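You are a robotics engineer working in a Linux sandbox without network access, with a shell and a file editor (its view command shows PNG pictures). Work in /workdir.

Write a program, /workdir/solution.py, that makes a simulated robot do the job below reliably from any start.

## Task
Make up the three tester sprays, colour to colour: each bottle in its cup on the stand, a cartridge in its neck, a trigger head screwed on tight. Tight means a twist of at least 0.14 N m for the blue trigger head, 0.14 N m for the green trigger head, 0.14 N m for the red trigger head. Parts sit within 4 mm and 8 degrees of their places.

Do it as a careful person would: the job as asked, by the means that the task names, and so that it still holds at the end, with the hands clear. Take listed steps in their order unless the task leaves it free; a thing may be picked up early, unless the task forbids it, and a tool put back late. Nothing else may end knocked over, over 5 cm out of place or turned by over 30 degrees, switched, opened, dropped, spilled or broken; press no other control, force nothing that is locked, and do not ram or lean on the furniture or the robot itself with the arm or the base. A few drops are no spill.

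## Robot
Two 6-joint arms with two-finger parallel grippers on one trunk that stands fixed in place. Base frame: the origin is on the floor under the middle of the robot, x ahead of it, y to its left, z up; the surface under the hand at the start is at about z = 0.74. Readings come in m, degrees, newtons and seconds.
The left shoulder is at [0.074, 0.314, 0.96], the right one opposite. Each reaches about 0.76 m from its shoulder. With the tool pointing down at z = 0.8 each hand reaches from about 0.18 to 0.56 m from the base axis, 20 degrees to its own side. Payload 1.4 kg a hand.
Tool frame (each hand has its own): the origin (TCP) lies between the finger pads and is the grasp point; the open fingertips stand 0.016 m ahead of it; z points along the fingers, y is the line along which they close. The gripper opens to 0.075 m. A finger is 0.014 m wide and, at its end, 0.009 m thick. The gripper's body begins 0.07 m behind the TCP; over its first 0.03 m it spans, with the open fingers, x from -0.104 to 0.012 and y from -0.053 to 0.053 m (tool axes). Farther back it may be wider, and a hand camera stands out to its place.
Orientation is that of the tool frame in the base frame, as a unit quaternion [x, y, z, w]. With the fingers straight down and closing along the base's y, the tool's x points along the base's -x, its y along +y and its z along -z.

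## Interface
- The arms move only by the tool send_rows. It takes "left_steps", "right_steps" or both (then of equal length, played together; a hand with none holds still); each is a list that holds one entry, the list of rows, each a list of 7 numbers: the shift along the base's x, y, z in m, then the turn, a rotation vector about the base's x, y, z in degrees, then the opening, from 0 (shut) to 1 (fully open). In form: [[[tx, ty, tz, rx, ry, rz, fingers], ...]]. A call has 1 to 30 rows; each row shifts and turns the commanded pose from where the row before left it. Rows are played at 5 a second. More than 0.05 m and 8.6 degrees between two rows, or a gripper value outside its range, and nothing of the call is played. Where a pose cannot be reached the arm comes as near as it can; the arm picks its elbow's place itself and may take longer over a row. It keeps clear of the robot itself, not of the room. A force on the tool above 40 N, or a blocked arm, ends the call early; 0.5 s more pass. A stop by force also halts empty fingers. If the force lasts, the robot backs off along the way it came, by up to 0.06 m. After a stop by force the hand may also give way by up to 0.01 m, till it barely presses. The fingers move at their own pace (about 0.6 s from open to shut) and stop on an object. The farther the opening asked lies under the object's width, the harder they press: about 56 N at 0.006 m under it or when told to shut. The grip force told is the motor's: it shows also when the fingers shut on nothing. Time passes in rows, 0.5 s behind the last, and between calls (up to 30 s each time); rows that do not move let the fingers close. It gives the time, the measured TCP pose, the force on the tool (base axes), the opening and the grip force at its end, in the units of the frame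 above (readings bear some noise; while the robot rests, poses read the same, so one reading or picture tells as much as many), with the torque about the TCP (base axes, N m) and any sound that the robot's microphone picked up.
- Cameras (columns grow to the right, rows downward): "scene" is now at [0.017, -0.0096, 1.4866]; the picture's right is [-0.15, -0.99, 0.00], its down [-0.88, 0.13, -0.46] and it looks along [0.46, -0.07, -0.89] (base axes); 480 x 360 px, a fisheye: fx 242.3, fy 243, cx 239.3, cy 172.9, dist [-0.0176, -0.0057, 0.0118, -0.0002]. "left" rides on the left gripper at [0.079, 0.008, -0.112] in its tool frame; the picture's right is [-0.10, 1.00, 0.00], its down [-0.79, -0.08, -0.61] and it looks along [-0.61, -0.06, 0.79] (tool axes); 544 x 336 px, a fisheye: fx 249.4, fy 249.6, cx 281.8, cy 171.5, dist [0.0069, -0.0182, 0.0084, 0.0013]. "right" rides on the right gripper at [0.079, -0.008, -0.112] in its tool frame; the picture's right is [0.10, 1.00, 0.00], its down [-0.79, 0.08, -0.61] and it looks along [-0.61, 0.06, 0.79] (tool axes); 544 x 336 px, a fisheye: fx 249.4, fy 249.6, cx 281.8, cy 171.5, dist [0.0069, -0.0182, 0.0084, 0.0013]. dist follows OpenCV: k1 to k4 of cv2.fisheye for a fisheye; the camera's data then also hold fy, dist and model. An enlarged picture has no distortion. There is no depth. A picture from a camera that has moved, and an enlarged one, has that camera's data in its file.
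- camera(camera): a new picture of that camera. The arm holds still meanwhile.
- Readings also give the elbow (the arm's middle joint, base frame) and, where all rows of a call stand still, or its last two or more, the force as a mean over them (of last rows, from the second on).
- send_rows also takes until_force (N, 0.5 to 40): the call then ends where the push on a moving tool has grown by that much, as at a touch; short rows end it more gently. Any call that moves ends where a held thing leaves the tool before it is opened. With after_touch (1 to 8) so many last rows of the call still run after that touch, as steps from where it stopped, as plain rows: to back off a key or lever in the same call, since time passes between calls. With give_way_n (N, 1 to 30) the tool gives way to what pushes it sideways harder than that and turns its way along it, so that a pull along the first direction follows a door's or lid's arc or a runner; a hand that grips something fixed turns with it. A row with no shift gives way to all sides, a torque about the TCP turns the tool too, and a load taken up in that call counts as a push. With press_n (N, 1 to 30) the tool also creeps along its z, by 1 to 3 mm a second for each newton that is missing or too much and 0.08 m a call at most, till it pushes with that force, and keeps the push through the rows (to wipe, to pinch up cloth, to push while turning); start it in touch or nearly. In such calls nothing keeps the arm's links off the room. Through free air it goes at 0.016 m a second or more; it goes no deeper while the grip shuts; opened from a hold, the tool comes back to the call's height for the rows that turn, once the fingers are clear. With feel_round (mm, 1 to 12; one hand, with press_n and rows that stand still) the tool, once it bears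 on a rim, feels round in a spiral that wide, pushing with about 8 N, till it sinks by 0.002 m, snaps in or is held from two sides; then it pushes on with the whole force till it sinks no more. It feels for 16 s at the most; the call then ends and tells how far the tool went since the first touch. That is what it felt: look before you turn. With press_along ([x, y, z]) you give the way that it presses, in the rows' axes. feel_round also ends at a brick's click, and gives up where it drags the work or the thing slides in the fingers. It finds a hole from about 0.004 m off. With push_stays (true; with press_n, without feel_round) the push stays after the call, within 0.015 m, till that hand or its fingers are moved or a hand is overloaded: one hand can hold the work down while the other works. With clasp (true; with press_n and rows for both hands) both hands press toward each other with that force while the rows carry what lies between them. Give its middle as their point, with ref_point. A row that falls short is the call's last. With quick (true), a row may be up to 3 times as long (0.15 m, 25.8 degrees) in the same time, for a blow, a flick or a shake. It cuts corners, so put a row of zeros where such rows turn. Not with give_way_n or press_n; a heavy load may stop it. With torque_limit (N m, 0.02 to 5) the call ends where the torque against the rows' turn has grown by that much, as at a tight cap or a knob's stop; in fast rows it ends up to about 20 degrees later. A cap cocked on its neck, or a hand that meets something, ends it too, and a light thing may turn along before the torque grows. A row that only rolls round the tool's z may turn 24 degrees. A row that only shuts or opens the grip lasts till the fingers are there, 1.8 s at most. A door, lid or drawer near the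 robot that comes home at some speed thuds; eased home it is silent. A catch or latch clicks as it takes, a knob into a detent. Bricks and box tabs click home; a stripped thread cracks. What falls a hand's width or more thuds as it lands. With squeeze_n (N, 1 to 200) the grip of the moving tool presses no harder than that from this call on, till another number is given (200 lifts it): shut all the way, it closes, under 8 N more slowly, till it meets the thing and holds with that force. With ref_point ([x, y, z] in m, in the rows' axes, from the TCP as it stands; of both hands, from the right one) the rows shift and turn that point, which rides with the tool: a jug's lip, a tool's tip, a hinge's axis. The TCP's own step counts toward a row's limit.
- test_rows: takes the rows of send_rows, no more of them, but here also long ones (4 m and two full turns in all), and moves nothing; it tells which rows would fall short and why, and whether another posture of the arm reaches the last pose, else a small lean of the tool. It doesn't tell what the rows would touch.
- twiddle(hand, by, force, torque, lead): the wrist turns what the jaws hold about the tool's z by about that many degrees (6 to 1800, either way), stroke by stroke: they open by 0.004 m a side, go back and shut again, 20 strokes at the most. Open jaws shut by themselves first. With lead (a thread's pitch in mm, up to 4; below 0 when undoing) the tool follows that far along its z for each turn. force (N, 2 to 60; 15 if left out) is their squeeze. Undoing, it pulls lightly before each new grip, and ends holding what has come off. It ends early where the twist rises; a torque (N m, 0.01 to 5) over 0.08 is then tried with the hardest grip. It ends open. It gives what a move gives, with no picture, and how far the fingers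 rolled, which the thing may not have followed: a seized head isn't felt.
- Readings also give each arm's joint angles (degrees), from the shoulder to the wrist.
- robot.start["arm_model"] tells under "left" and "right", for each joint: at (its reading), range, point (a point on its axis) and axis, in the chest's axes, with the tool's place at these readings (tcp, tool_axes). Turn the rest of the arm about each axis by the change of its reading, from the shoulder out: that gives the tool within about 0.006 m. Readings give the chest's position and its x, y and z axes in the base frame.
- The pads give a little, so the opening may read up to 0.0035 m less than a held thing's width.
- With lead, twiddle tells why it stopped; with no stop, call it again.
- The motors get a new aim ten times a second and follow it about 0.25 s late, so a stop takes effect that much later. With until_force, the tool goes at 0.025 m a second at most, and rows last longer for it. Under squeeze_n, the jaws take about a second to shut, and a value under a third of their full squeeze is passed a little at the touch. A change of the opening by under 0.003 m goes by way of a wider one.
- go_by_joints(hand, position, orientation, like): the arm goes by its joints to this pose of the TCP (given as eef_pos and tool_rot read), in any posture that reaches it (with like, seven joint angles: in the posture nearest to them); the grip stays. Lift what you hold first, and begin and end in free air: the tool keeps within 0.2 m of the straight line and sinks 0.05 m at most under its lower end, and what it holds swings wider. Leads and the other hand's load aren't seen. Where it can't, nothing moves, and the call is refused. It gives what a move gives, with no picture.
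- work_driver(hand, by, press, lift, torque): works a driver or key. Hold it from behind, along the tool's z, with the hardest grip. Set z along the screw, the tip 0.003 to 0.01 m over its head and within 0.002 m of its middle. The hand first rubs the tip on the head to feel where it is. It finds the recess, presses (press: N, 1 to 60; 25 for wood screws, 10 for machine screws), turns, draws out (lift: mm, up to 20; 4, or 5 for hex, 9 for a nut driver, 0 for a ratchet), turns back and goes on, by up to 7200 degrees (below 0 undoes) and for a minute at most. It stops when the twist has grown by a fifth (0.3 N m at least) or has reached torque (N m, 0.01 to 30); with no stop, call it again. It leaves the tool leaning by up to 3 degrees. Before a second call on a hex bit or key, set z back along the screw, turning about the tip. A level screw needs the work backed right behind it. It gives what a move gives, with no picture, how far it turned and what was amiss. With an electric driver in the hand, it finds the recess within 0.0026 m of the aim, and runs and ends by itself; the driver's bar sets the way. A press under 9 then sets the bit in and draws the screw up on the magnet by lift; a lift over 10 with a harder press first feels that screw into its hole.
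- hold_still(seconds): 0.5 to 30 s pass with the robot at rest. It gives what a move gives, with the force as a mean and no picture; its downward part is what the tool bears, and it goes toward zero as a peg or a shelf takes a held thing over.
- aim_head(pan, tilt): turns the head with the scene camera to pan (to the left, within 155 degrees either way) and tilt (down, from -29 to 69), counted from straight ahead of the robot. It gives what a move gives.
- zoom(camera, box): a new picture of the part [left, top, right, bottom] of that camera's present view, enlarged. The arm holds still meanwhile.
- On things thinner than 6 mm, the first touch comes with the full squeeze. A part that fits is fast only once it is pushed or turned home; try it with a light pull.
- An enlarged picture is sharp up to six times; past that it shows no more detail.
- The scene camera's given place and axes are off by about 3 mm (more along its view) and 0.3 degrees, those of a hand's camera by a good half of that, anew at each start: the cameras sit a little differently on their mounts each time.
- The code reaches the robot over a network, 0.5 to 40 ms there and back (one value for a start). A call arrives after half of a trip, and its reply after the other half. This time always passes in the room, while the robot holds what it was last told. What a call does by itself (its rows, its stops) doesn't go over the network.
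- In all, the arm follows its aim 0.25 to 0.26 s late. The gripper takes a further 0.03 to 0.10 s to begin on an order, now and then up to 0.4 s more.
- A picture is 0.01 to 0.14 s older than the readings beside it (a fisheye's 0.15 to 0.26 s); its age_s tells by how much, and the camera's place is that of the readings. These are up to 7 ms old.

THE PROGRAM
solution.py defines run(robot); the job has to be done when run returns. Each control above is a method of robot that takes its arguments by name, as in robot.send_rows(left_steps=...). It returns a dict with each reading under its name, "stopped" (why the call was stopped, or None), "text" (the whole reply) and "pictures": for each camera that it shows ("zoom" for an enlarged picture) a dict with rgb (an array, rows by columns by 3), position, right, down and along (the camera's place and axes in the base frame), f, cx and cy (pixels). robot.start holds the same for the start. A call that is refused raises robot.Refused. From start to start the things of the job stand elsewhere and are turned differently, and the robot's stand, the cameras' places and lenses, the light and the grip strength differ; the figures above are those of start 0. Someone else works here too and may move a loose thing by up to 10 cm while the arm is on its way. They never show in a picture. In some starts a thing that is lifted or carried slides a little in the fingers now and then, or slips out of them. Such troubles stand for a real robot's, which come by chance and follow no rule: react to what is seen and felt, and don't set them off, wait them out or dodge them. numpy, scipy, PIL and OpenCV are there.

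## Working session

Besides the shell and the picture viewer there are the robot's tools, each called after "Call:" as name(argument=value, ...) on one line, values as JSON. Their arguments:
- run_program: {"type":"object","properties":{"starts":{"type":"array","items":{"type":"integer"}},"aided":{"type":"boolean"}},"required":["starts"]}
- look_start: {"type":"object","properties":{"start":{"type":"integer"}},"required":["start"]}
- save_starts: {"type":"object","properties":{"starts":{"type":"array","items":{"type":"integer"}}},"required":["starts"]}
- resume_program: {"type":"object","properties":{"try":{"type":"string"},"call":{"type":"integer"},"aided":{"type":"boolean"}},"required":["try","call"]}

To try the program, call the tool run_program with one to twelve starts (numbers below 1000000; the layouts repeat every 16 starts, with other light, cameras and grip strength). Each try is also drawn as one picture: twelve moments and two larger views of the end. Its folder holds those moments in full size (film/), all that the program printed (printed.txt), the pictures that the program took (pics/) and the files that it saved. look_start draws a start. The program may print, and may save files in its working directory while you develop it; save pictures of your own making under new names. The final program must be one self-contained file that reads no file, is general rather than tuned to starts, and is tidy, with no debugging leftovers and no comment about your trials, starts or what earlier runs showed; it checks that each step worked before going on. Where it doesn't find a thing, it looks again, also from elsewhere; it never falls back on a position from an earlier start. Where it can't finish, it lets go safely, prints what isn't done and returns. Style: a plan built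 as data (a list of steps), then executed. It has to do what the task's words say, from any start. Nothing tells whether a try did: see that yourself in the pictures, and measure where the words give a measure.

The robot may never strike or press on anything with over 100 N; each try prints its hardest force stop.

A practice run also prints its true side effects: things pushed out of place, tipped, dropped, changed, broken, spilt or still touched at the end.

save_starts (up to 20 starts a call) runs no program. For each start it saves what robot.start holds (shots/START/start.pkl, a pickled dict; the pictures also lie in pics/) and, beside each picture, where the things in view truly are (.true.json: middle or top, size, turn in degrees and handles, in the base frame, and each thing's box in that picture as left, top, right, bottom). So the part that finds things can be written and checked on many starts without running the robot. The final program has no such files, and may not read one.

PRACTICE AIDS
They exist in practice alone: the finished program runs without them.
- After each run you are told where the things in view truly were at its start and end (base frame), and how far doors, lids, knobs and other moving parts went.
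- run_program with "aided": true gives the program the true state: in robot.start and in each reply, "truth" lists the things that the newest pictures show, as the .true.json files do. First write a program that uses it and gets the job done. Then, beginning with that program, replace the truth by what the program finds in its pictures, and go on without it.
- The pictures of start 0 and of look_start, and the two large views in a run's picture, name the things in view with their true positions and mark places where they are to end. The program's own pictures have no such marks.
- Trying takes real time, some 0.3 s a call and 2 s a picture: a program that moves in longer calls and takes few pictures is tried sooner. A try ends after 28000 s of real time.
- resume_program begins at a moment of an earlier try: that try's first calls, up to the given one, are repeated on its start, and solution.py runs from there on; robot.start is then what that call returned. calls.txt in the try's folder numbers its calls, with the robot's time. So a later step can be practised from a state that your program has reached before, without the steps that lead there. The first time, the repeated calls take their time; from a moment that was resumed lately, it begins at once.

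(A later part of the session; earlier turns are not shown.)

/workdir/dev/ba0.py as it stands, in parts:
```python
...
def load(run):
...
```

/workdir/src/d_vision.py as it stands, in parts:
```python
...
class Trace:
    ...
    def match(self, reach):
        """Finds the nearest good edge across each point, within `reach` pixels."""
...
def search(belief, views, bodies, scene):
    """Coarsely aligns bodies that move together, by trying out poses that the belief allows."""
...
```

```bash
cd /workdir/runs; f(){ grep -v "creep\|look \|confirm" $1/notes.txt | awk "/STEP $2 /{f=1} /STEP $3 /{f=0} f" | cut -c5-130; }; echo 1004; f 019_start1004 0 1 | head -16; echo 1005; f 019_start1005 5 6 | head -17
```

```text
1004
STEP 0 transfer red bottle clock 34.2 call 19
grip red bottle left [ 21.82 -30.    40.  ]
part moved by [-0.16  8.53 -0.35 -1.2  -0.14 -0.  ] [ 0.3 -0.4 -0. ] dyaw -0 lean 0.0/0
part moved by [ 3.   -4.21 -0.89  0.37  0.34  0.04] [ 0.3 -0.4 -0. ] dyaw -0 lean 0.0/0
at grip [ 0.    0.13 -0.95  0.59  0.13 -0.24]
gap 25.8 [ 0.19 -0.26 -0.95  0.6   0.11 -0.33] 55.6 [ 0.3 -0.4 -0. ] dyaw -0 lean 0.0/0
slid [-0.08  0.77  0.41 -0.67 -0.15 -0.25] gap 25.5 [-2.6  4.4 -1.5] dyaw -9 lean 2.3/2
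slid [-0.68  0.2   1.04 -0.33 -0.49 -0.31] gap 25.5 [0.9 1.1 0.1] dyaw -7 lean 1.7/1
miss [ 5.82 -5.82  4.32] lean 1.7 sd [0.37 0.3  0.3 ]
slid [ 0.4   0.12 -0.26 -0.21  0.28 -0.18] gap 25.5 [ 1.1 -0.1  0.1] dyaw -8 lean 0.4/1
miss [-0.03  0.59 -1.63] lean 0.4 sd [0.36 0.28 0.28]
sink 18.7 [-0.7  -0.68  6.77 -0.3  -0.37 -0.07] [6.7, -7.4, 0.7] [ 0.6  0.5 -0.4] dyaw -8 lean 0.1/1
sink -1.5 [ 0.1  -1.61 23.2  -0.53 -1.51  0.09] [0.7, -2.0, 14.0] [ 1.8 -0.6 -3. ] dyaw -8 lean 1.3/1
sink 46.7 [-1.04  0.85 -1.79  0.66 -0.4   0.26] [-7.7, 9.5, -3.8] [ 3.3 -1.8  0. ] dyaw -8 lean 0.9/4
slid [ 3.    0.12 -2.43 -0.22  1.57 -0.16] gap 25.4 [ 0.8  2.  -2.5] dyaw -7 lean 2.7/4
slid [ 0.93  0.07 -1.01 -0.19  0.64 -0.18] gap 25.4 [1.  0.1 0.1] dyaw -8 lean 1.8/3
1005
STEP 5 transfer blue cartridge clock 320.9 call 174
grip blue cartridge left [23.99  0.   25.  ]
part moved by [-2.3   0.63 -0.45 -0.02 -0.32  0.28] [-3.9 -1.   0.3] dyaw 0 lean 0.6/0
part moved by [ 2.53  0.46  0.18  0.    0.39 -0.08] [-3.9 -1.   0.3] dyaw 0 lean 0.6/0
at grip [-0.21  3.07 -4.15  0.42 -0.33  0.32]
gap 23.8 [ 0.19  3.08 -4.23  0.34 -0.36  0.31] 53.1 [-3.9 -3.  -0.7] dyaw 0 lean 0.6/3
slid [ 0.   -0.33 -0.53  0.3  -0.2  -0.1 ] gap 23.7 [-3.4  0.6  0.6] dyaw -0 lean 1.0/3
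slid [ 0.41  0.02 -0.13  0.03  0.35  0.03] gap 23.7 [-3.7  0.7  1.1] dyaw 0 lean 0.6/2
miss [-0.26 -0.07 -2.25] lean 0.6 sd [0.36 0.48 0.31]
sink 28.5 [ 0.98 -0.94  2.79 -0.02 -0.1  -0.16] [1.1, 0.4, 1.4] [-3.8 -0.6  1.2] dyaw 0 lean 0.5/2
sink -1.5 [ 2.48 -1.67  7.37 -0.33 -0.73 -0.38] [1.1, 0.2, 7.9] [-3.9 -0.5  0.8] dyaw -0 lean 0.3/2
sink 56.5 [-0.99 -0.2   0.44  0.1  -0.   -0.78] [-0.7, -0.4, -3.7] [-2.8 -0.9  0.8] dyaw -0 lean 0.7/2
slid [-0.17  0.1  -0.06 -0.06 -0.22  0.05] gap 23.8 [-2.2  0.3  0.4] dyaw -0 lean 0.4/2
slid [ 0.43  0.08 -0.19 -0.04  0.39  0.04] gap 23.8 [-3.9  0.1  0.4] dyaw -0 lean 0.7/2
miss [ 0.42  1.07 -2.98] lean 0.7 sd [0.33 0.39 0.32]
slid [ 0.22  0.06 -0.09 -0.03  0.18  0.04] gap 23.8 [-3.9  0.1  0.1] dyaw 0 lean 0.3/2
miss [-0.28  0.04 -1.25] lean 0.3 sd [0.35 0.37 0.28]
```

```bash
cd /workdir/runs; grep -h "^ *!" 019_*/notes.txt | cut -c1-175 | sed -E 's/[0-9]+(\.[0-9]+)?/N/g' | sort | uniq -c | sort -rn | head -5; grep -c "out of reach" 019_*/notes.txt | paste -sd' '; grep -n "out of reach\|STEP" 019_start1002/notes.txt | head -4 | cut -c1-250
python3 - <<'E'
import glob,re,pickle
for f in sorted(glob.glob('01[459]_*/notes.txt')):
    out=[];cur=None
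    for l in open(f):
        m=re.search(r'grip (\w+) bottle (?:left )?\[\s*(\S+)\s+(\S+)\s+([^\s\]]+)',l)
        if m: cur=[m.group(3 if 'left' in l else 4),m.group(4 if 'left' in l else 3)]; out.append(cur)
        if 'STEP' in l: cur=None
        if cur is not None and len(cur)<5 and re.match(r'\s+(gap|slid)',l) and 'dyaw' in l: cur.append(re.search(r'gap (\S+)',l).group(1)+'/'+re.search(r'dyaw (\S+)',l).group(1))
    print(f[:-10],' | '.join(' '.join(c) for c in out[:3]))
st,log=pickle.load(open('019_start1002/log.pkl','rb'))
r=[r for n,k,r in log if 'out of reach' in r.get('text','')][0]; print([k for k in r if not k.startswith(('left','right'))],[k for k in r if k.startswith('left')]); print([l for l in r['text'].split('\n') if 'out of' in l])
E
```

```text
     19     ! stopped in row N (right hand): the torque grew by the amount asked; the commanded pose is now the measured one
     13     ! stopped in row N (left hand): the torque grew by the amount asked; the commanded pose is now the measured one
      2     ! left hand out of reach, approached as far as the arm can: row N (row N: the arm can't take that pose from this posture; short by N m and N degrees)
      1     ! stopped in row N (left hand): the held thing left the tool; the commanded pose is now the measured one
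      1     ! left hand out of reach, approached as far as the arm can: row N (row N: joint N at its end (N is at the shoulder); short by N m and N degrees)
019_start1000/notes.txt:1 019_start1001/notes.txt:0 019_start1002/notes.txt:2 019_start1003/notes.txt:0 019_start1004/notes.txt:0 019_start1005/notes.txt:0 019_start1006/notes.txt:0 019_start1007/notes.txt:0 019_start1008/notes.txt:0 019_start1009/notes.txt:0 019_start1010/notes.txt:0 019_start1011/notes.txt:0
21:    STEP 0 transfer red bottle clock 33.5 call 19
61:    ! left hand out of reach, approached as far as the arm can: row 1 (row 1: the arm can't take that pose from this posture; short by 0.0 m and 3.0 degrees)
65:    STEP 1 transfer green bottle clock 75.8 call 45
205:    ! left hand out of reach, approached as far as the arm can: row 8 (row 8: joint 4 at its end (1 is at the shoulder); short by 0.009 m and 0.0 degrees)
015_start1 -30. 40. 25.6/-2 25.6/-2 25.6/-2 | -20. 35. 25.1/-1 25.1/-1 25.1/-0 | -20. 25. 24.8/-0 24.8/-1 24.8/-1
015_start10 
015_start12 -30. 40. 25.9/1 25.9/1 25.8/1 | -20. 35. 25.4/-10 25.4/-11 25.4/-11
015_start15 -30. 35. 25.7/1 25.4/5 25.4/5 | -30. 30. 25.2/-0 25.6/-0 25.6/0 | -20. 25. 25.1/-0 25.1/-1 25.1/-0
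015_start2 -20. 30. 25.1/-4 25.1/-3 25.1/-3 | -10. 30. 25.1/1 25.2/0 25.2/0 | -10. 25. 25.3/-1 25.3/-1 25.3/-1
015_start5 -20. 30. 25.1/-9 25.1/-10 25.0/-9
015_start6 -20. 30. 25.3/-7 25.3/-7 25.3/-6 | -30. 30. 24.9/0 25.5/-0 25.5/1 | -10. 30. 25.7/0 25.6/1 25.6/1
015_start8 -20. 35. 24.9/0 24.9/2 24.9/2 | -20. 30. 25.2/1 25.2/-0 25.2/1 | -10. 25. 25.5/-4 25.5/-5 25.5/-4
019_start1000 -40. 30. 25.6/0 25.6/0 25.6/-0 | -20. 30. 25.3/1 25.2/1 25.2/2 | -10. 25. 25.4/0 25.4/-0 25.3/-0
019_start1001 -10. 25. 25.2/-0 25.1/-0 25.1/0 | -10. 30. 25.2/-0 25.2/-1 25.2/0 | 0. 25. 25.8/-0 25.8/0 25.8/0
019_start1002 -20. 30. 25.0/-0 25.0/-0 25.0/1 | -10. 35. 25.1/0 25.1/-0 25.1/0 | 0. 30.
019_start1003 -20. 30. 25.3/-0 25.3/1 25.3/1 | -20. 30. 25.5/0 25.5/-0 25.0/1 | -10. 25. 25.7/-1 25.7/-2 25.7/-1
019_start1004 -30. 40. 25.8/-0 25.5/-9 25.5/-7 | -20. 25. 25.3/0 25.0/2 25.1/1 | -10. 25. 25.2/-1 25.2/-0 25.2/-0
019_start1005 -30. 30. 26.0/-0 26.0/1 25.9/1 | -20. 30. 25.3/-0 25.3/0 25.3/-0 | -20. 25. 25.3/-1 25.2/-0 25.2/0
019_start1006 -20. 40. 25.4/0 25.4/1 25.4/1 | -20. 35. 25.0/-0 25.0/0 25.0/1 | -20. 25. 25.4/-0 24.9/3 24.9/2
019_start1007 -30. 35. 25.6/-0 25.6/-1 25.6/0 | -30. 30. 25.4/-0 25.4/0 25.4/1 | -20. 25. 25.2/-0 25.2/-0 25.2/0
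019_start1008 -10. 25. 25.1/-0 25.1/0 25.1/0 | -10. 25. 24.7/-3 24.7/-2 24.7/-1 | 0. 25. 25.7/-0 25.7/-1 25.7/0
019_start1009 -30. 40. 25.8/-0 25.8/-0 25.8/-1 | -20. 35. 25.4/0 25.3/0 25.3/1 | -20. 25. 25.0/-0 25.0/-1 25.0/-0
019_start1010 -20. 30. 25.3/0 25.3/1 25.3/1 | -10. 30. 25.3/1 25.2/0 25.2/0 | -10. 25. 25.5/-0 25.5/1 25.5/1
019_start1011 -10. 25. 25.1/-0 25.1/0 25.1/-1 | 0. 30. 25.5/-0 25.5/-1 25.5/-0 | 10. 30. 25.2/0 25.2/-1 25.2/-1
['stopped', 'text', 'clock', 'chest position', 'chest axes', 'head pan, tilt', 'truth', 'pictures'] ['left_eef_pos', 'left_tool_rot', 'left_force', 'left_mean force', 'left_ft_torque', 'left_finger_gap', 'left_grasp_force', 'left_joint angles', 'left_elbow', 'left hand out of reach, approached as far as the arm can', "left joints allow a turn about the tool's z of"]
["left hand out of reach, approached as far as the arm can: row 1 (row 1: the arm can't take that pose from this posture; short by 0.0 m and 3.0 degrees)"]
```

```bash
cd /workdir/src; wc -l *.py; cat build.sh; cat e_arm.py
```

```text
   131 a_geom.py
   142 b_shapes.py
    90 c_belief.py
   302 d_vision.py
   108 devkit.py
   266 e_arm.py
     4 ed.py
   154 f_cell.py
   389 g_job.py
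   136 h_plan.py
     4 lib.py
   151 mock.py
    27 t_dbg1.py
    19 t_dead.py
    14 t_dead2.py
    27 t_find.py
    17 t_head.py
    19 t_label.py
    17 t_lag.py
    18 t_lag2.py
    19 t_lag3.py
    24 t_lag4.py
    10 t_lag5.py
    16 t_log.py
     6 t_mock.py
     6 t_park.py
    32 t_play.py
    11 t_play2.py
     5 t_real.py
    12 t_replay.py
    21 t_roll.py
    14 t_roll2.py
    16 x_1.py
    27 x_2.py
    26 x_3.py
    76 x_4.py
    25 x_5.py
    22 x_6.py
     5 x_7.py
  2408 total
#!/bin/bash
# build.sh x_file : development build with an experiment as run()
cd /workdir/src; cat $(ls [a-w]_*.py | grep -v '^t_') devkit.py $1 > ../solution.py; python3 -m py_compile ../solution.py && wc -l ../solution.py
# ---------------------------------------------------------------- the arms

BACKLASH = np.array([0.15, 0.07, 0.0, 0.18, 0.17, 0.24])
JOINT_LAG = np.array([[-0.55, -1.87, -1.45, -1.53, -1.22, -1.14], [0.58, 1.52, 0.85, 1.48, 1.37, 1.24]])
LAG_PER_LOAD = np.array([0, 0.07, 0, 0, 0, 0])
JOINT_PLAY = np.array([0.3, 0.15, 0.15, 0.25, 0.3, 0.3])
JOINTS = np.arange(6)
FULL_GAP = 75.0


class Chain:
    """One arm's six joints on the chest, from the robot's own description. Angles are rows of six, in degrees."""

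    def __init__(self, model):
        self.moving = [k for k, (low, high) in enumerate(model['range']) if high > low]
        self.at, self.limits = np.array(model['at'])[self.moving], np.array(model['range'])[self.moving].T
        self.points, self.axes = np.array(model['point'])[self.moving], unit(np.array(model['axis'])[self.moving])
        self.tool = Pose(Rotation.from_matrix(np.array(model['tool_axes']).T).as_matrix(), model['tcp'])

    def forward(self, angles):
        """For each row of angles: the tool's axes and position, and a point and the axis of each joint."""
        turns = rot((self.axes * ((angles - self.at) * DEG)[..., None]).reshape(-1, 3)).reshape(-1, 6, 3, 3)
        R, p = np.tile(np.eye(3), (len(turns), 1, 1)), np.zeros((len(turns), 3))
        points, axes = np.zeros((2, len(turns), 6, 3))
        for k in JOINTS:
            points[:, k], axes[:, k] = R @ self.points[k] + p, R @ self.axes[k]
            R = R @ turns[:, k]
            p = points[:, k] - R @ self.points[k]
        return R @ self.tool.R, R @ self.tool.p + p, points, axes

    def pose(self, angles):
        R, p, _, _ = self.forward(angles)
        return Pose(R[0], p[0])

    def jacobian(self, angles):
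        R, p, points, axes = self.forward(angles)
        return R, p, np.concatenate([np.cross(axes, p[:, None] - points), axes], 2).transpose(0, 2, 1) * DEG

    def sag(self, angles):
        """The torque of the arm's own weight at each joint, in N m."""
        R, p, points, axes = self.forward(angles)
        centres = [points[:, 1:3].mean(1), points[:, 2:4].mean(1), points[:, 4], p + R @ mm(-40, 0, -100)]
        torque = np.zeros((len(p), 6))
        for centre, mass, last in zip(centres, (1.4, 1.0, 0.8, 0.7), (2, 3, 4, 6)):
            torque[:, :last] += np.sum(np.cross(centre[:, None] - points, -9.81 * mass * UP) * axes, 2)[:, :last]
        return torque.reshape(np.shape(angles))

    def inverse(self, goals, seed=None):
        """Joint angles for each tool pose, and whether they reach it."""
        goal_R, goal_p = np.array([goal.R for goal in goals]), np.array([goal.p for goal in goals])
        angles = np.tile([0.0, 15, 95, 35, 90, 0] if seed is None else seed, (len(goals), 1))
        weight = np.array([1, 1, 1, 0.15, 0.15, 0.15])
        for _ in range(40):
            R, p, jacobian = self.jacobian(angles)
            miss = np.c_[goal_p - p, rotvec(goal_R @ R.transpose(0, 2, 1))] * weight
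            if np.abs(miss).max() < 1e-6:
                break
            jacobian = jacobian * weight[:, None]
            across = jacobian.transpose(0, 2, 1)
            step = np.linalg.solve(across @ jacobian + 1e-9 * np.eye(6), across @ miss[..., None])[..., 0]
            angles = angles + step / np.maximum(1, np.abs(step).max(1, keepdims=True) / 15)
            angles = np.clip(angles, self.limits[0] - [0, 0, 0, 30, 0, 30], self.limits[1] + [0, 0, 0, 30, 0, 30])
        return angles, np.abs(miss).max(1) < 1e-4

    def room(self, angles):
        """How many degrees the joints are from their limits and the elbow from being straight or folded."""
        low, high = self.limits.copy()
        low[1], low[2], high[2], low[4], high[4] = -42, 22, 165, 12, 168
        return np.minimum(angles - low, high - angles).min(-1)


class Arm(Body):
    """An arm as a Body: its pose is where the tool truly is.

    `angles` are the read ones less the gears' backlash. They trail the commanded ones by the lag of
    friction, and differ from the true ones by an offset, by sagging and by passing play.
    """

    def __init__(self, robot, side, belief):
        self.robot, self.side, self.belief = robot, side, belief
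        self.chain = Chain(robot.start['arm_model'][side])
        self.chest = Pose(p=np.round(robot.start['chest position'], 3))
        foot = belief.add(Body(side + ' foot', local=self.chest), spread(12, 0.3))
        super().__init__(side, anchor=foot)
        belief.add(self, np.r_[np.full(6, 2.5), [0.01, 0.15, 0.15, 0.6, 0.6, 0.6], JOINT_PLAY])
        self.errors, self.way, self.lag = np.zeros((3, 6)), np.ones(6), JOINT_LAG.copy()
        self.start_from(robot.start)
        self.opening = self.gap
        picture = robot.start['pictures'][side]
        self.mount = (self.chest @ self.chain.tool).inv() @ camera_pose(picture)
        self.eye = belief.add(Body(side, local=self.mount, anchor=self), spread(1.5, 0.2))
        self.shoulder, self.other = self.chest.apply(self.chain.points[0]), None

    @property
    def held(self):
        return next((body for body in self.belief.bodies if body.anchor is self and body is not self.eye), None)

    def twist(self):
        _, p, jacobian = self.chain.jacobian(self.true_angles(self.angles))
        foot = self.anchor.pose
        twist = lever(-foot.apply(p[0])) @ block_diag(foot.R, foot.R) @ jacobian[0]
        return np.c_[twist, twist * self.chain.sag(self.angles), twist]

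    @property
    def state(self):
        return self.errors

    @state.setter
    def state(self, errors):
        self.errors = errors
        self.local = self.chain.pose(self.true_angles(self.angles))

    def nudge(self, step):
        self.state = self.errors + step.reshape(3, 6)

    def loosen(self, degrees):
        """The joints may have shifted in their play by so much."""
        self.belief.cov[self.slots[12:], self.slots[12:]] += degrees ** 2

    def true_angles(self, angles):
        return angles + self.errors[0] + self.errors[1] * self.chain.sag(angles) + self.errors[2]

    def read_angles(self, poses):
        """The angles to be read when the tool is truly at each pose, and the room that they leave."""
        to_foot = self.anchor.pose.inv()
        true, reached = self.chain.inverse([to_foot @ pose for pose in poses])
        angles = 2 * true - self.true_angles(true)
        angles += true - self.true_angles(angles)
        return angles, np.where(reached, self.chain.room(angles), -90.0)

    @property
    def aimed(self):
        """Where the tool was last sent."""
        return self.anchor.pose @ self.chain.pose(self.true_angles(self.aim))

    @property
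    def lead(self):
        """How far each joint has to be commanded ahead to go on in its present way."""
        return self.lag[(self.way > 0) * 1, JOINTS] * (1 + LAG_PER_LOAD * (self.chain.sag(self.aim) - 8))

    def take_reading(self, reply):
        self.reply = reply  # DEV
        self.twist_felt = reply[self.side + '_ft_torque'][2]  # DEV
        angles = np.array(reply[self.side + '_joint angles'])[self.chain.moving]
        _, p, jacobian = self.chain.jacobian(angles)
        miss = reply[self.side + '_eef_pos'] - self.chest.p - p[0]
        self.angles = angles + np.linalg.lstsq(jacobian[0, :3], miss, rcond=None)[0] - BACKLASH * self.way
        self.gap = reply[self.side + '_finger_gap'] / MM
        self.solids, self.state = hand_shape(self.gap), self.errors

    def start_from(self, reply):
        """At the start and after a stop of either arm, the commanded pose is the measured one."""
        self.take_reading(reply)
        self.aim = self.turning = self.angles
        self.sent = self.angles + BACKLASH * self.way
        self.trim, self.run = np.zeros((2, 6))

    def take_picture_reading(self, picture):
        tool = self.chest.inv() @ camera_pose(picture) @ self.mount.inv()
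        self.angles = self.chain.inverse([tool], self.angles)[0][0] - BACKLASH * self.way
        self.state = self.errors

    def rows_for(self, path):
        """Rows that lead the joints through these angles, each commanded ahead by its lag."""
        rows = []
        for angles in path:
            onward = (angles - self.turning) * self.way > -0.12
            self.way = np.where(onward, self.way, -self.way)
            self.turning = self.way * np.maximum(self.turning * self.way, angles * self.way)
            self.run = onward * self.run + np.abs(angles - self.aim)
            self.trim = onward * self.trim * np.exp(-np.abs(angles - self.aim) / 15)
            self.aim = angles
            command = np.clip(angles + self.lead + self.trim, *(self.chain.limits + [[0.3], [-0.3]]))
            poses = [self.chain.pose(self.sent)]
            poses += poses[0].line_to(self.chain.pose(command), 48, 8.2)
            rows += [b.minus(a) / np.repeat([1, DEG], 3) for a, b in zip(poses, poses[1:])]
            self.sent = command
        return rows

    def send(self, rows, **limits):
        """Plays the rows and a rest. Tells whether one of the `limits` ended them; any other stop is Trouble."""
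        rows = [[*map(float, row), float(np.clip(self.opening / FULL_GAP, 0, 1))] for row in [*rows, np.zeros(6)]]
        for first in range(0, len(rows), 30):
            reply = self.robot.send_rows(**{self.side + '_steps': [rows[first:first + 30]]}, **limits)
            self.take_reading(reply)
            if reply['stopped']:
                self.start_from(reply)
                self.other.start_from(reply)
                if limits and 'torque' in reply['stopped']:
                    return True
                raise Trouble(f"the {self.side} arm {reply['stopped']}")
        return False

    def plan(self, poses):
        keep = np.exp(-np.abs(self.read_angles(poses[-1:])[0][0] - self.aim) / 25)
        self.belief.fade(self.slots[12:], keep, JOINT_PLAY)
        self.state = self.errors * [np.ones(6), np.ones(6), keep]
        path, room = self.read_angles(poses)
        if room.min() < min(0, self.chain.room(self.aim) - 1):
            raise Trouble(f'the {self.side} arm cannot reach {poses[room.argmin()].p.round(3)}')
        return path

    def follow(self, poses, free=True, **limits):
        """Goes through these poses. A `free` move meets nothing, and so tells the lags of the joints."""
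        before = self.angles
        ended = self.send(self.rows_for(self.plan(poses)), **limits)
        sliding = free & (self.run > 1.5) & ((self.angles - before) * self.way > 0.5)
        self.lag[(self.way > 0) * 1, JOINTS] += 0.15 * sliding * np.clip(self.sent - self.angles - self.lead, -0.5, 0.5)
        return ended

    def line(self, *goals, stride=30, free=True):
        """Goes straight through these poses."""
        starts = (self.aimed,) + goals
        self.follow([pose for a, b in zip(starts, goals) for pose in a.line_to(b, stride)], free)

    def home_in(self, goal, point, within):
        """Comes down to rest at `goal`, exact to `within` mm at a point that rides with the tool.

        A run-up takes up each joint's friction and play; from then on the joints only creep onward.
        """
        *path, angles = self.plan(self.aimed.line_to(goal, 20))
        change = self.read_angles([goal.raised(-10)])[0][0] - angles
        way = np.where(np.abs(change) > 0.3, np.sign(change), self.way)
        if path or np.any(way != self.way) or ((self.angles - angles) * way).max() > 0.6:
            run_up = change + way * np.maximum(1.0 - np.abs(change), 0)
            self.send(self.rows_for(path + [angles - run_up * share for share in (1, 1, 0.6, 0.3, 0.1)]))
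        self.creep(goal, goal.inv().apply(point), within)

    def creep(self, goal, point, within):
        """Nears `goal` by small steps in which no joint turns back; `point` is in the tool's frame."""
        scale = spread((0.25, 0.25, 0.8), 0.5)
        for _ in range(4):
            miss = lever(self.pose.R @ point) @ goal.minus(self.pose)
            note('     creep', miss / spread(1, 1))  # DEV
            effect = lever(self.pose.apply(point)) @ self.twist()[:, :6] * self.way
            step = nnls(np.r_[effect / scale[:, None], np.eye(6)], np.r_[miss / scale, np.zeros(6)])[0]
            size, gain = np.linalg.norm(np.array([miss, effect @ step]) * [1, 1, 0.3, 0.015, 0.015, 0.015], axis=1) / MM
            if size < within or gain < within / 3:
                break
            self.accept()
            self.send(self.rows_for([self.angles + 0.9 * step * self.way]))
        self.accept()

    def accept(self):
        """Takes the present rest as the aim, so that the next step starts from it."""
        self.trim = np.clip(self.sent - self.angles - self.lead, -1.5, 1.5)
        self.aim = self.turning = self.angles

    def grip(self, opening):
        """Moves the fingers to this gap in mm and tells the gap that they reach."""
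        self.opening = opening
        self.send([])
        return self.gap

    def clearance(self, poses, obstacles, opening=None, balls=None):
        """For each tool pose, how far the hand (or these balls in its frame) keeps from the obstacles, in mm."""
        balls = hand_balls(self.opening if opening is None else opening) if balls is None else balls
        centres = np.array([pose.apply(balls[:, :3]) for pose in poses])
        distance = centres[..., 2] - COUNTER
        for body in obstacles:
            local = body.pose.inv().apply(centres)
            for solid in body.solids:
                distance = np.minimum(distance, solid.distance(local))
        return (distance - balls[:, 3]).min(1) / MM
```

```bash
cd /workdir/src; cat g_job.py
```

```text
# ---------------------------------------------------------------- moving about

def station(arm, x, y, heading, tilt):
    """A pose in free air, given for the left arm and mirrored for the right."""
    side = 1 if arm.side == 'left' else -1
    return Pose(tool_axes(side * heading, tilt), [x, side * y, COUNTER + 0.29])


def aside(arm):
    return station(arm, 0.25, 0.46, 15, 25)


def watch_post(arm, thing):
    """Where an idle hand looks at a thing through its open fingers."""
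    post = station(arm, 0.30, 0.29, 0, 0)
    return Pose(tool_axes(bearing(thing.pose.p - post.p), 40), post.p)


def grasp(part_pose, low, heading, tilt):
    """The tool pose with the fingertips on an upright part's axis and their lowest corner `low` mm up."""
    axes = tool_axes(heading, tilt)
    return Pose(axes, part_pose.apply(mm(z=low - (axes @ [7, 0, 5])[2])) - axes @ mm(z=11))


def tipped(arm, pose, degrees):
    """The fingers lean this much more away from the shoulder, which lets the arm reach farther."""
    return pose.moved(np.r_[0, 0, 0, unit(np.cross(pose.p - arm.shoulder, UP)) * degrees * DEG])


def risen(arm, pose, rise):
    return tipped(arm, pose.raised(rise), 6)


def top_of(bodies):
    return corners_of(bodies)[:, 2].max()


def ease(arm, options, obstacles, opening):
    """For each list of poses, how freely the arm takes them: its least room in degrees or clearance in mm."""
    poses = [pose for option in options for pose in option]
    room = np.minimum(arm.read_angles(poses)[1], arm.clearance(poses, obstacles, opening))
    return room.reshape(len(options), -1).min(1)


def detours(arm, start, goal):
    """Ways from one pose to another, as lists of the poses between: straight, over the top, then ever wider ones."""
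    yield []
    top = max(start.p[2], goal.p[2])
    for height in (top, top + 0.03):
        yield [Pose(pose.R, [*pose.p[:2], height]) for pose in (start, goal)]
    random, way = np.random.default_rng(0), [start] + start.line_to(goal, 10, 3)
    for width in np.linspace(0.4, 1.3, 120):
        route = []
        for share in (random.uniform(0, 0.35), random.uniform(0.65, 1)):
            pose = way[round(share * (len(way) - 1))].moved(width * random.uniform(mm(-110, -50, 0), mm(20, 50, 110)))
            route.append(pose.turned(random.uniform(0, 0.6) * (bearing(pose.p - arm.shoulder) - pose.heading), pose.p))
        yield route


def travel(cell, arm, goal):
    """Goes to `goal` by a short way that keeps the hand, and what it holds, clear of other things."""
    obstacles = [body for body in cell.things if not body.rides_on(arm)] + [arm.other]
    start, balls, best = arm.aimed, hand_balls(arm.opening), (-np.inf, None)
    if arm.held:
        corners = np.concatenate([solid.corners[::5] for solid in arm.held.solids])
        balls = np.r_[balls, np.c_[arm.held.local.apply(corners), np.zeros(len(corners))]]
    for tried, route in enumerate(detours(arm, start, goal)):
        poses = [start] + [pose for a, b in zip([start] + route, route + [goal]) for pose in a.line_to(b, 14)]
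        room = arm.read_angles(poses)[1]
        margin = 5 * (room.min() - min(3, room[0], room[-1]))
        if margin > best[0]:
            clearance = arm.clearance(poses, obstacles, balls=balls)
            from_ends = [np.linalg.norm([pose.p - end.p for pose in poses], axis=1) / MM for end in (start, goal)]
            wanted = np.minimum(np.minimum(clearance[0] + from_ends[0] / 5, clearance[-1] + from_ends[1] / 5), 18)
            best = max(best, (min(margin, (clearance - wanted).min()), route), key=lambda option: option[0])
        if best[0] > -1 - tried / 30:
            break
    note('route', tried, round(best[0])) if tried > 2 else 0  # DEV
    if best[0] < -10:
        raise Trouble(f'the {arm.side} arm finds no free way to {goal.p.round(3)}')
    arm.line(*best[1], goal)


def stand_by(cell, arm, thing):
    """Puts an idle hand where it watches a thing."""
    post, arm.opening = watch_post(arm, thing), FULL_GAP
    if np.abs(post.minus(arm.aimed) / spread(10, 6)).max() > 1:
        travel(cell, arm, post)


def close_up(cell, eye, *points):
    """An enlarged picture that takes in these points."""
    low, high = np.min(points, 0), np.max(points, 0)
    return cell.shoot(eye, (low + high) / 2, np.linalg.norm(high - low) / MM / 2 + 35)


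def back_off(cell, arm):
    """Lifts a hand, and what it holds, straight up from among the things, as far as the arm reaches."""
    lowest = corners_of(cell.riders(arm) + [arm])[:, 2].min()
    way = [arm.aimed.raised(z) for z in np.arange(0, np.clip(COUNTER + 0.24 - lowest, MM, 0.14) / MM, 10)]
    way = way[1:np.r_[arm.read_angles(way)[1] > 1, False].argmin()]
    if way:
        arm.follow(way, free=False)


# ---------------------------------------------------------------- carrying parts

# In mm. low, width, opening: where the fingertips hold the part, its width there and the gap to take it with.
# lift: the way out of its store. tip: its lower end. seat: its height on the holder. depth: how far it sinks
# there from the first touch. slack: how exactly it has to be lined up. rise: the hand's way off it.
Kind = namedtuple('Kind', 'low width opening lift tip holder seat depth slack rise')
KINDS = {
    'bottle': Kind(118.5, 25.3, 52, 45, 0, 'cup', 0, CUP_RIM, 1.6, 45),
    'cartridge': Kind(43.0, 23.2, 50, 40, 0, 'bottle', BOTTLE_TOP - FLANGE, FLANGE, 0.9, 45),
    'head': Kind(5.0, 34.7, 52, 112, -TUBE, 'bottle', THREAD_TOP, 119, 1.5, 78),
}
HOVER = 7.0


def holder_of(cell, part):
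    return cell.parts[KINDS[part.kind].holder, part.colour]


def seat_of(cell, part):
    return holder_of(cell, part).pose @ Pose(p=mm(z=KINDS[part.kind].seat))


def sunk(part):
    """How high (mm) a part belongs on its holder, as far as it has been screwed on."""
    return KINDS[part.kind].seat - min(part.screwed, THREAD_TURN) * THREAD_PITCH / 360


def safe_height(cell, part):
    """How far (mm) over its seat a part clears everything on the stand."""
    others = [body for body in cell.riders(cell.fixtures['stand']) if body is not part]
    return (top_of(others) - seat_of(cell, part).p[2]) / MM - KINDS[part.kind].tip + 16


def lifted(arm, part, heading, tilt, height):
    """The tool `height` mm over its hold on a part. Over a head it swings toward the arm, for more reach."""
    swing = np.clip(bearing(part.pose.p - arm.shoulder) - heading, -18, 18) * (part.kind == 'head')
    kind = KINDS[part.kind]
    return grasp(part.pose, kind.low, heading + swing * height / kind.lift, tilt).raised(height)


def merit(arm, options, obstacles, opening, heading):
    """For each list of poses: its ease, up to a point, less a little for facing away from `heading`."""
    facing = np.array([option[0].heading for option in options])
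    return np.minimum(ease(arm, options, obstacles, opening), 18) - 0.03 * np.abs(facing - heading)


def placing_merit(cell, arm, part, holds):
    """How well a hand sets a part on its seat with each of these tool poses; a head is to be turned on from there."""
    others = [body for body in cell.things if body is not part and not body.rides_on(holder_of(cell, part))]
    heading = bearing(seat_of(cell, part).p - arm.shoulder) + 50 * (part.kind == 'head')
    over = safe_height(cell, part)
    return merit(arm, [[hold, hold.raised(over)] for hold in holds], others, KINDS[part.kind].opening, heading)


def choose_grip(cell, part):
    """The arm, heading and tilt for taking a part that leave the most room, also for placing it."""
    kind, seat, best = KINDS[part.kind], seat_of(cell, part), (0.0,)
    others = [body for body in cell.things if body not in (part, part.anchor)]
    taking = placing = np.arange(-100.0, 101, 10)
    if part.kind == 'bottle':
        placing = taking + wrap(seat.yaw - part.pose.yaw, 180)
    if part.kind == 'head':
        taking = wrap(part.pose.yaw + np.array([-9, 0, 9, 171, 180, 189]))
    for arm, tilt in itertools.product(cell.arms.values(), range(25, 61, 5)):
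        takes = [[lifted(arm, part, heading, tilt, kind.lift * share) for share in (0, 0.4, 1)] for heading in taking]
        take = merit(arm, takes, others, kind.opening, bearing(part.pose.p - arm.shoulder))
        place = placing_merit(cell, arm, part, [grasp(seat, kind.low, heading, tilt) for heading in placing])
        place = place if part.kind == 'bottle' else place.max()
        worth = np.minimum(take, place) + 0.1 * (take + place) + 0.08 * (60 - tilt)
        if worth.max() > best[0]:
            best = worth.max(), arm, taking[worth.argmax()], tilt
    if len(best) == 1:
        raise Trouble(f'neither hand gets at the {part.name}')
    note('grip', part.name, best[1].side, np.array([best[0], *best[2:]]))  # DEV
    return best[1:]


def choose_yaw(cell, arm):
    """How the held part is best turned on its seat."""
    part, seat = arm.held, seat_of(cell, arm.held)
    yaws = seat.yaw + np.arange(0, 360, 180 if part.kind == 'bottle' else 10)
    return yaws[placing_merit(cell, arm, part, [upright(seat.p, yaw) @ part.local.inv() for yaw in yaws]).argmax()]


def close_on(arm, part, goal, width):
    """Shuts the fingers on a part, if they have come down around it."""
    note('at grip', arm.pose.minus(goal) / spread(1, 1))  # DEV
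    if arm.pose.p[2] - goal.p[2] > 9 * MM:
        raise Trouble(f'the fingers do not get down around the {part.name}')
    gap = arm.grip(0)
    note('gap', round(gap, 1), arm.pose.minus(goal) / spread(1, 1), arm.reply[arm.side + '_grasp_force'], vs_truth(part))  # DEV
    if abs(gap - width) > 3.5:
        raise Trouble(f'the {part.name} is not in the fingers')


def take(cell, arm, part, heading, tilt):
    kind, store = KINDS[part.kind], part.anchor
    above = (top_of([part]) - part.pose.p[2]) / MM + 18 - kind.low
    arm.opening = kind.opening
    for _ in range(3):
        over = lifted(arm, part, heading, tilt, above)
        if np.linalg.norm(over.p - arm.aimed.p) < 7 * MM:
            break
        travel(cell, arm, over)
        predicted = arm.pose.inv() @ part.pose  # DEV
        cell.confirm([cell.shoot(arm.eye)], [store, part])
        note('part moved by', (arm.pose.inv() @ part.pose).minus(predicted) / spread(1, 1), vs_truth(part))  # DEV
    arm.line(lifted(arm, part, heading, tilt, above - 4), lifted(arm, part, heading, tilt, 9), stride=12)
    predicted = arm.pose.inv() @ part.pose  # DEV
    cell.confirm([cell.shoot(arm.eye)], [part])
    note('part moved by', (arm.pose.inv() @ part.pose).minus(predicted) / spread(1, 1), vs_truth(part))  # DEV
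    lift = kind.depth + HOVER if store is holder_of(cell, part) else kind.lift
    goal, out = (lifted(arm, part, heading, tilt, height) for height in (0, lift))
    arm.line(goal.raised(1), stride=5)
    arm.creep(goal, np.zeros(3), 1.5)
    close_on(arm, part, goal, kind.width)
    local = arm.pose.inv() @ part.pose
    local = Pose(rot([np.arcsin(local.R[1, 2]) * np.sign(local.R[2, 2]), 0, 0]) @ local.R, local.p * [1, 0, 1])
    cell.belief.put(part, arm, local, spread((1.5, 0.4, 1.5), (1, 2, 1)), np.zeros(3))
    cell.loosen(store, 0.2)
    arm.line(out, stride=14, free=False)


def watch_held(cell, arm):
    """Sees how the held part lies in the fingers and over its holder, with the cameras of both hands."""
    part, holder = arm.held, holder_of(cell, arm.held)
    predicted = part.local  # DEV
    cell.loosen(part, 0.07)
    views = [cell.shoot(arm.eye), close_up(cell, arm.other.eye, arm.pose.p, holder.pose.p + mm(z=KINDS[part.kind].seat / 2))]
    cell.confirm(views, [cell.fixtures['stand'], part], [part])
    note('slid', part.local.minus(predicted) / spread(1, 1), 'gap %.1f' % arm.gap, vs_truth(part))  # DEV


def line_up(cell, arm):
    """Brings the held part upright and exactly over its seat."""
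    part, kind = arm.held, KINDS[arm.held.kind]
    yaw, tip = choose_yaw(cell, arm), mm(z=kind.tip)

    def over_seat(height):
        seat = seat_of(cell, part)
        return upright(seat.p, yaw + wrap(seat.yaw - yaw, 180) * (part.kind == 'bottle')).raised(height)

    stand_by(cell, arm.other, holder_of(cell, part))
    travel(cell, arm, over_seat(safe_height(cell, part)) @ part.local.inv())
    watch_held(cell, arm)
    for _ in range(4):
        goal = over_seat(kind.depth + HOVER)
        arm.home_in(goal @ part.local.inv(), goal.apply(tip), 0.7 * kind.slack)
        watch_held(cell, arm)
        miss = part.pose.apply(tip) - over_seat(kind.depth + HOVER).apply(tip)
        doubt = cell.belief.doubt(part, holder_of(cell, part), part.pose.apply(tip))[1]  # DEV
        note('miss', miss / MM, 'lean %.1f' % part.pose.lean, 'sd', np.sqrt(np.diag(doubt))[:3] / MM)  # DEV
        if np.linalg.norm(miss[:2]) < kind.slack * MM and part.pose.lean < 1.5:
            break


def sink(cell, arm, height):
    """Moves the held part straight to `height` mm over its seat, and tells whether it got that low."""
    part = arm.held
    goal = arm.aimed.raised(height - ((arm.aimed @ part.local).p - seat_of(cell, part).p)[2] / MM)
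    arm.line(goal, stride=8, free=False)
    note('sink', height, arm.pose.minus(goal) / spread(1, 1), arm.reply[arm.side + '_force'], vs_truth(part))  # DEV
    return arm.pose.p[2] - goal.p[2] < 7 * MM


def let_go(arm, opening, rise):
    arm.grip(opening)
    arm.line(risen(arm, arm.aimed, rise), stride=14)


def inspect(cell, arm, part):
    """Looks at a part on the stand with the cameras of both hands."""
    holder = holder_of(cell, part)
    top = [*part.pose.p[:2], top_of([part])]
    views = [cell.shoot(arm.eye), close_up(cell, arm.other.eye, top, holder.pose.p + mm(z=KINDS[part.kind].seat / 2))]
    cell.confirm(views, [part], [part])
    note('seen', part.local.p / MM, 'lean %.1f' % part.local.lean, 'yaw %.1f' % part.local.yaw, vs_truth(part))  # DEV


def is_seated(cell, part):
    off = part.local.p / MM - [0, 0, sunk(part)]
    return part.anchor is holder_of(cell, part) and np.abs(off).max() < 3 and part.local.lean < 4


def transfer(cell, part):
    """Takes a part from where it stands, unless it is in a hand already, and sets it into its holder."""
    kind, holder = KINDS[part.kind], holder_of(cell, part)
    if not isinstance(part.anchor, Arm):
        arm, *grip = choose_grip(cell, part)
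        stand_by(cell, arm.other, holder)
        take(cell, arm, part, *grip)
    arm = part.anchor
    for _ in range(3):
        line_up(cell, arm)
        if sink(cell, arm, kind.depth - 13) and sink(cell, arm, -1.5):
            break
        sink(cell, arm, kind.depth + 15)
    else:
        raise Trouble(f'the {part.name} does not go into the {holder.name}')
    cell.belief.put(part, holder, upright(mm(z=kind.seat), part.pose.yaw - holder.pose.yaw), spread((0.7, 0.7, 3), (1, 1, 2)))
    if part.kind == 'head':
        stroke(cell, arm, part, stroke_length(cell, arm, part, arm.aimed, kind.rise))
    let_go(arm, kind.opening, kind.rise)
    inspect(cell, arm, part)


# ---------------------------------------------------------------- screwing

BODY_GRIP = 47.0
BODY_WIDTH = 23.0
BODY_OPENING = 50.0
BODY_RISE = 34.0
TIGHT_TWIST = 0.3  # beyond the joints' friction: the 0.14 N m that are asked for, and a margin


def stroke_length(cell, arm, head, start, rise):
    """How many degrees the hand can turn clockwise about a head from this pose, and still rise off it."""
    others = [body for body in cell.things if not body.rides_on(holder_of(cell, head))]
    turns = [start.turned(-angle, head.pose.p) for angle in range(0, 190, 5)]
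    free = ease(arm, [[pose, risen(arm, pose, rise)] for pose in turns], others, BODY_OPENING) > 2.5
    return 5.0 * max(np.r_[free, False].argmin() - 1, 0)


def stroke(cell, arm, head, length):
    """Turns the gripped head clockwise by that many degrees, or till it is tight; slowly where it may come tight."""
    start, first = arm.aimed, arm.pose.heading
    quick = np.clip(THREAD_TURN - 50 - head.screwed, 0, length)
    angles = np.r_[np.arange(7, quick, 7), np.arange(quick + 2.5, length, 2.5), length]
    poses = [start.turned(-angle, head.pose.p).raised(-1.5 - angle * THREAD_PITCH / 360) for angle in angles]
    head.stops = head.stops + 1 if arm.follow(poses, free=False, torque_limit=TIGHT_TWIST) else 0
    turned = first - arm.pose.heading
    head.screwed += turned
    head.local = head.local.turned(-turned, head.local.p).raised(-turned * THREAD_PITCH / 360)
    note('turned %.0f of %.0f, all %.0f' % (turned, length, head.screwed), head.stops, arm.pose.minus(arm.aimed)[:3] / MM, arm.reply[arm.side + '_force'], arm.twist_felt)  # DEV
    cell.belief.loosen(head, spread((0.2, 0.2, 0.8), (0.3, 0.3, 4)))
    cell.belief.loosen(head.anchor, spread((0.5, 0.5, 0.05), (0.4, 0.4, 3)))


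def body_grasp(arm, head, heading, tilt, lean):
    """The fingers on the flanks of a head, facing along it as near to `heading` as that allows."""
    flush = heading + wrap(head.pose.yaw - heading, 180)
    return tipped(arm, grasp(upright(head.pose.p), BODY_GRIP, flush, tilt), lean)


def choose_stroke(cell, head, last):
    """The arm, and the heading, tilt and lean of its grip, for the longest stroke."""
    best = (-np.inf,)
    for arm, tilt, lean in itertools.product(cell.arms.values(), range(8, 60, 10), (0, 4)):
        start = body_grasp(arm, head, bearing(head.pose.p - arm.shoulder) + 30, tilt, lean)
        length = stroke_length(cell, arm, head, start, BODY_RISE)
        worth = min(length, max(THREAD_TURN + 50 - head.screwed, 50)) * (1 - 0.15 * lean) * (1 + 0.15 * (arm is last))
        if length > 0 and worth - 0.05 * abs(tilt - 25) > best[0]:
            best = worth - 0.05 * abs(tilt - 25), arm, start.heading, tilt, lean
    if len(best) == 1:
        raise Trouble(f'neither hand can turn the {head.name}')
    return best[1:]


def is_tight(cell, head):
    """The twist was felt with the thread run out, or else felt again and again with the head seen low."""
    run_out = head.stops >= 1 and head.screwed > THREAD_TURN - 40
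    low = head.stops >= 3 and head.local.p[2] / MM < THREAD_TOP - 3.5
    return is_seated(cell, head) and (run_out or low)


def tighten(cell, head):
    """Screws a head down stroke by stroke, with whichever hand can turn it the farthest."""
    arm = cell.arms['right']
    for _ in range(14):
        arm, *grip = choose_stroke(cell, head, arm)
        note('stroke', arm.side, np.round(grip), 'done', round(head.screwed))  # DEV
        stand_by(cell, arm.other, head)
        arm.opening = BODY_OPENING
        travel(cell, arm, risen(arm, body_grasp(arm, head, *grip), BODY_RISE))
        cell.confirm([cell.shoot(arm.eye)], [cell.fixtures['stand'], head], [head])
        note('head', head.local.p / MM, 'yaw %.1f' % head.local.yaw, vs_truth(head))  # DEV
        goal = body_grasp(arm, head, *grip)
        arm.line(risen(arm, goal, BODY_RISE - 6), goal.raised(1), stride=12)
        close_on(arm, head, goal, BODY_WIDTH)
        stroke(cell, arm, head, stroke_length(cell, arm, head, arm.aimed, BODY_RISE))
        let_go(arm, BODY_OPENING, BODY_RISE)
        if is_tight(cell, head):
            break
    inspect(cell, arm, head)
```

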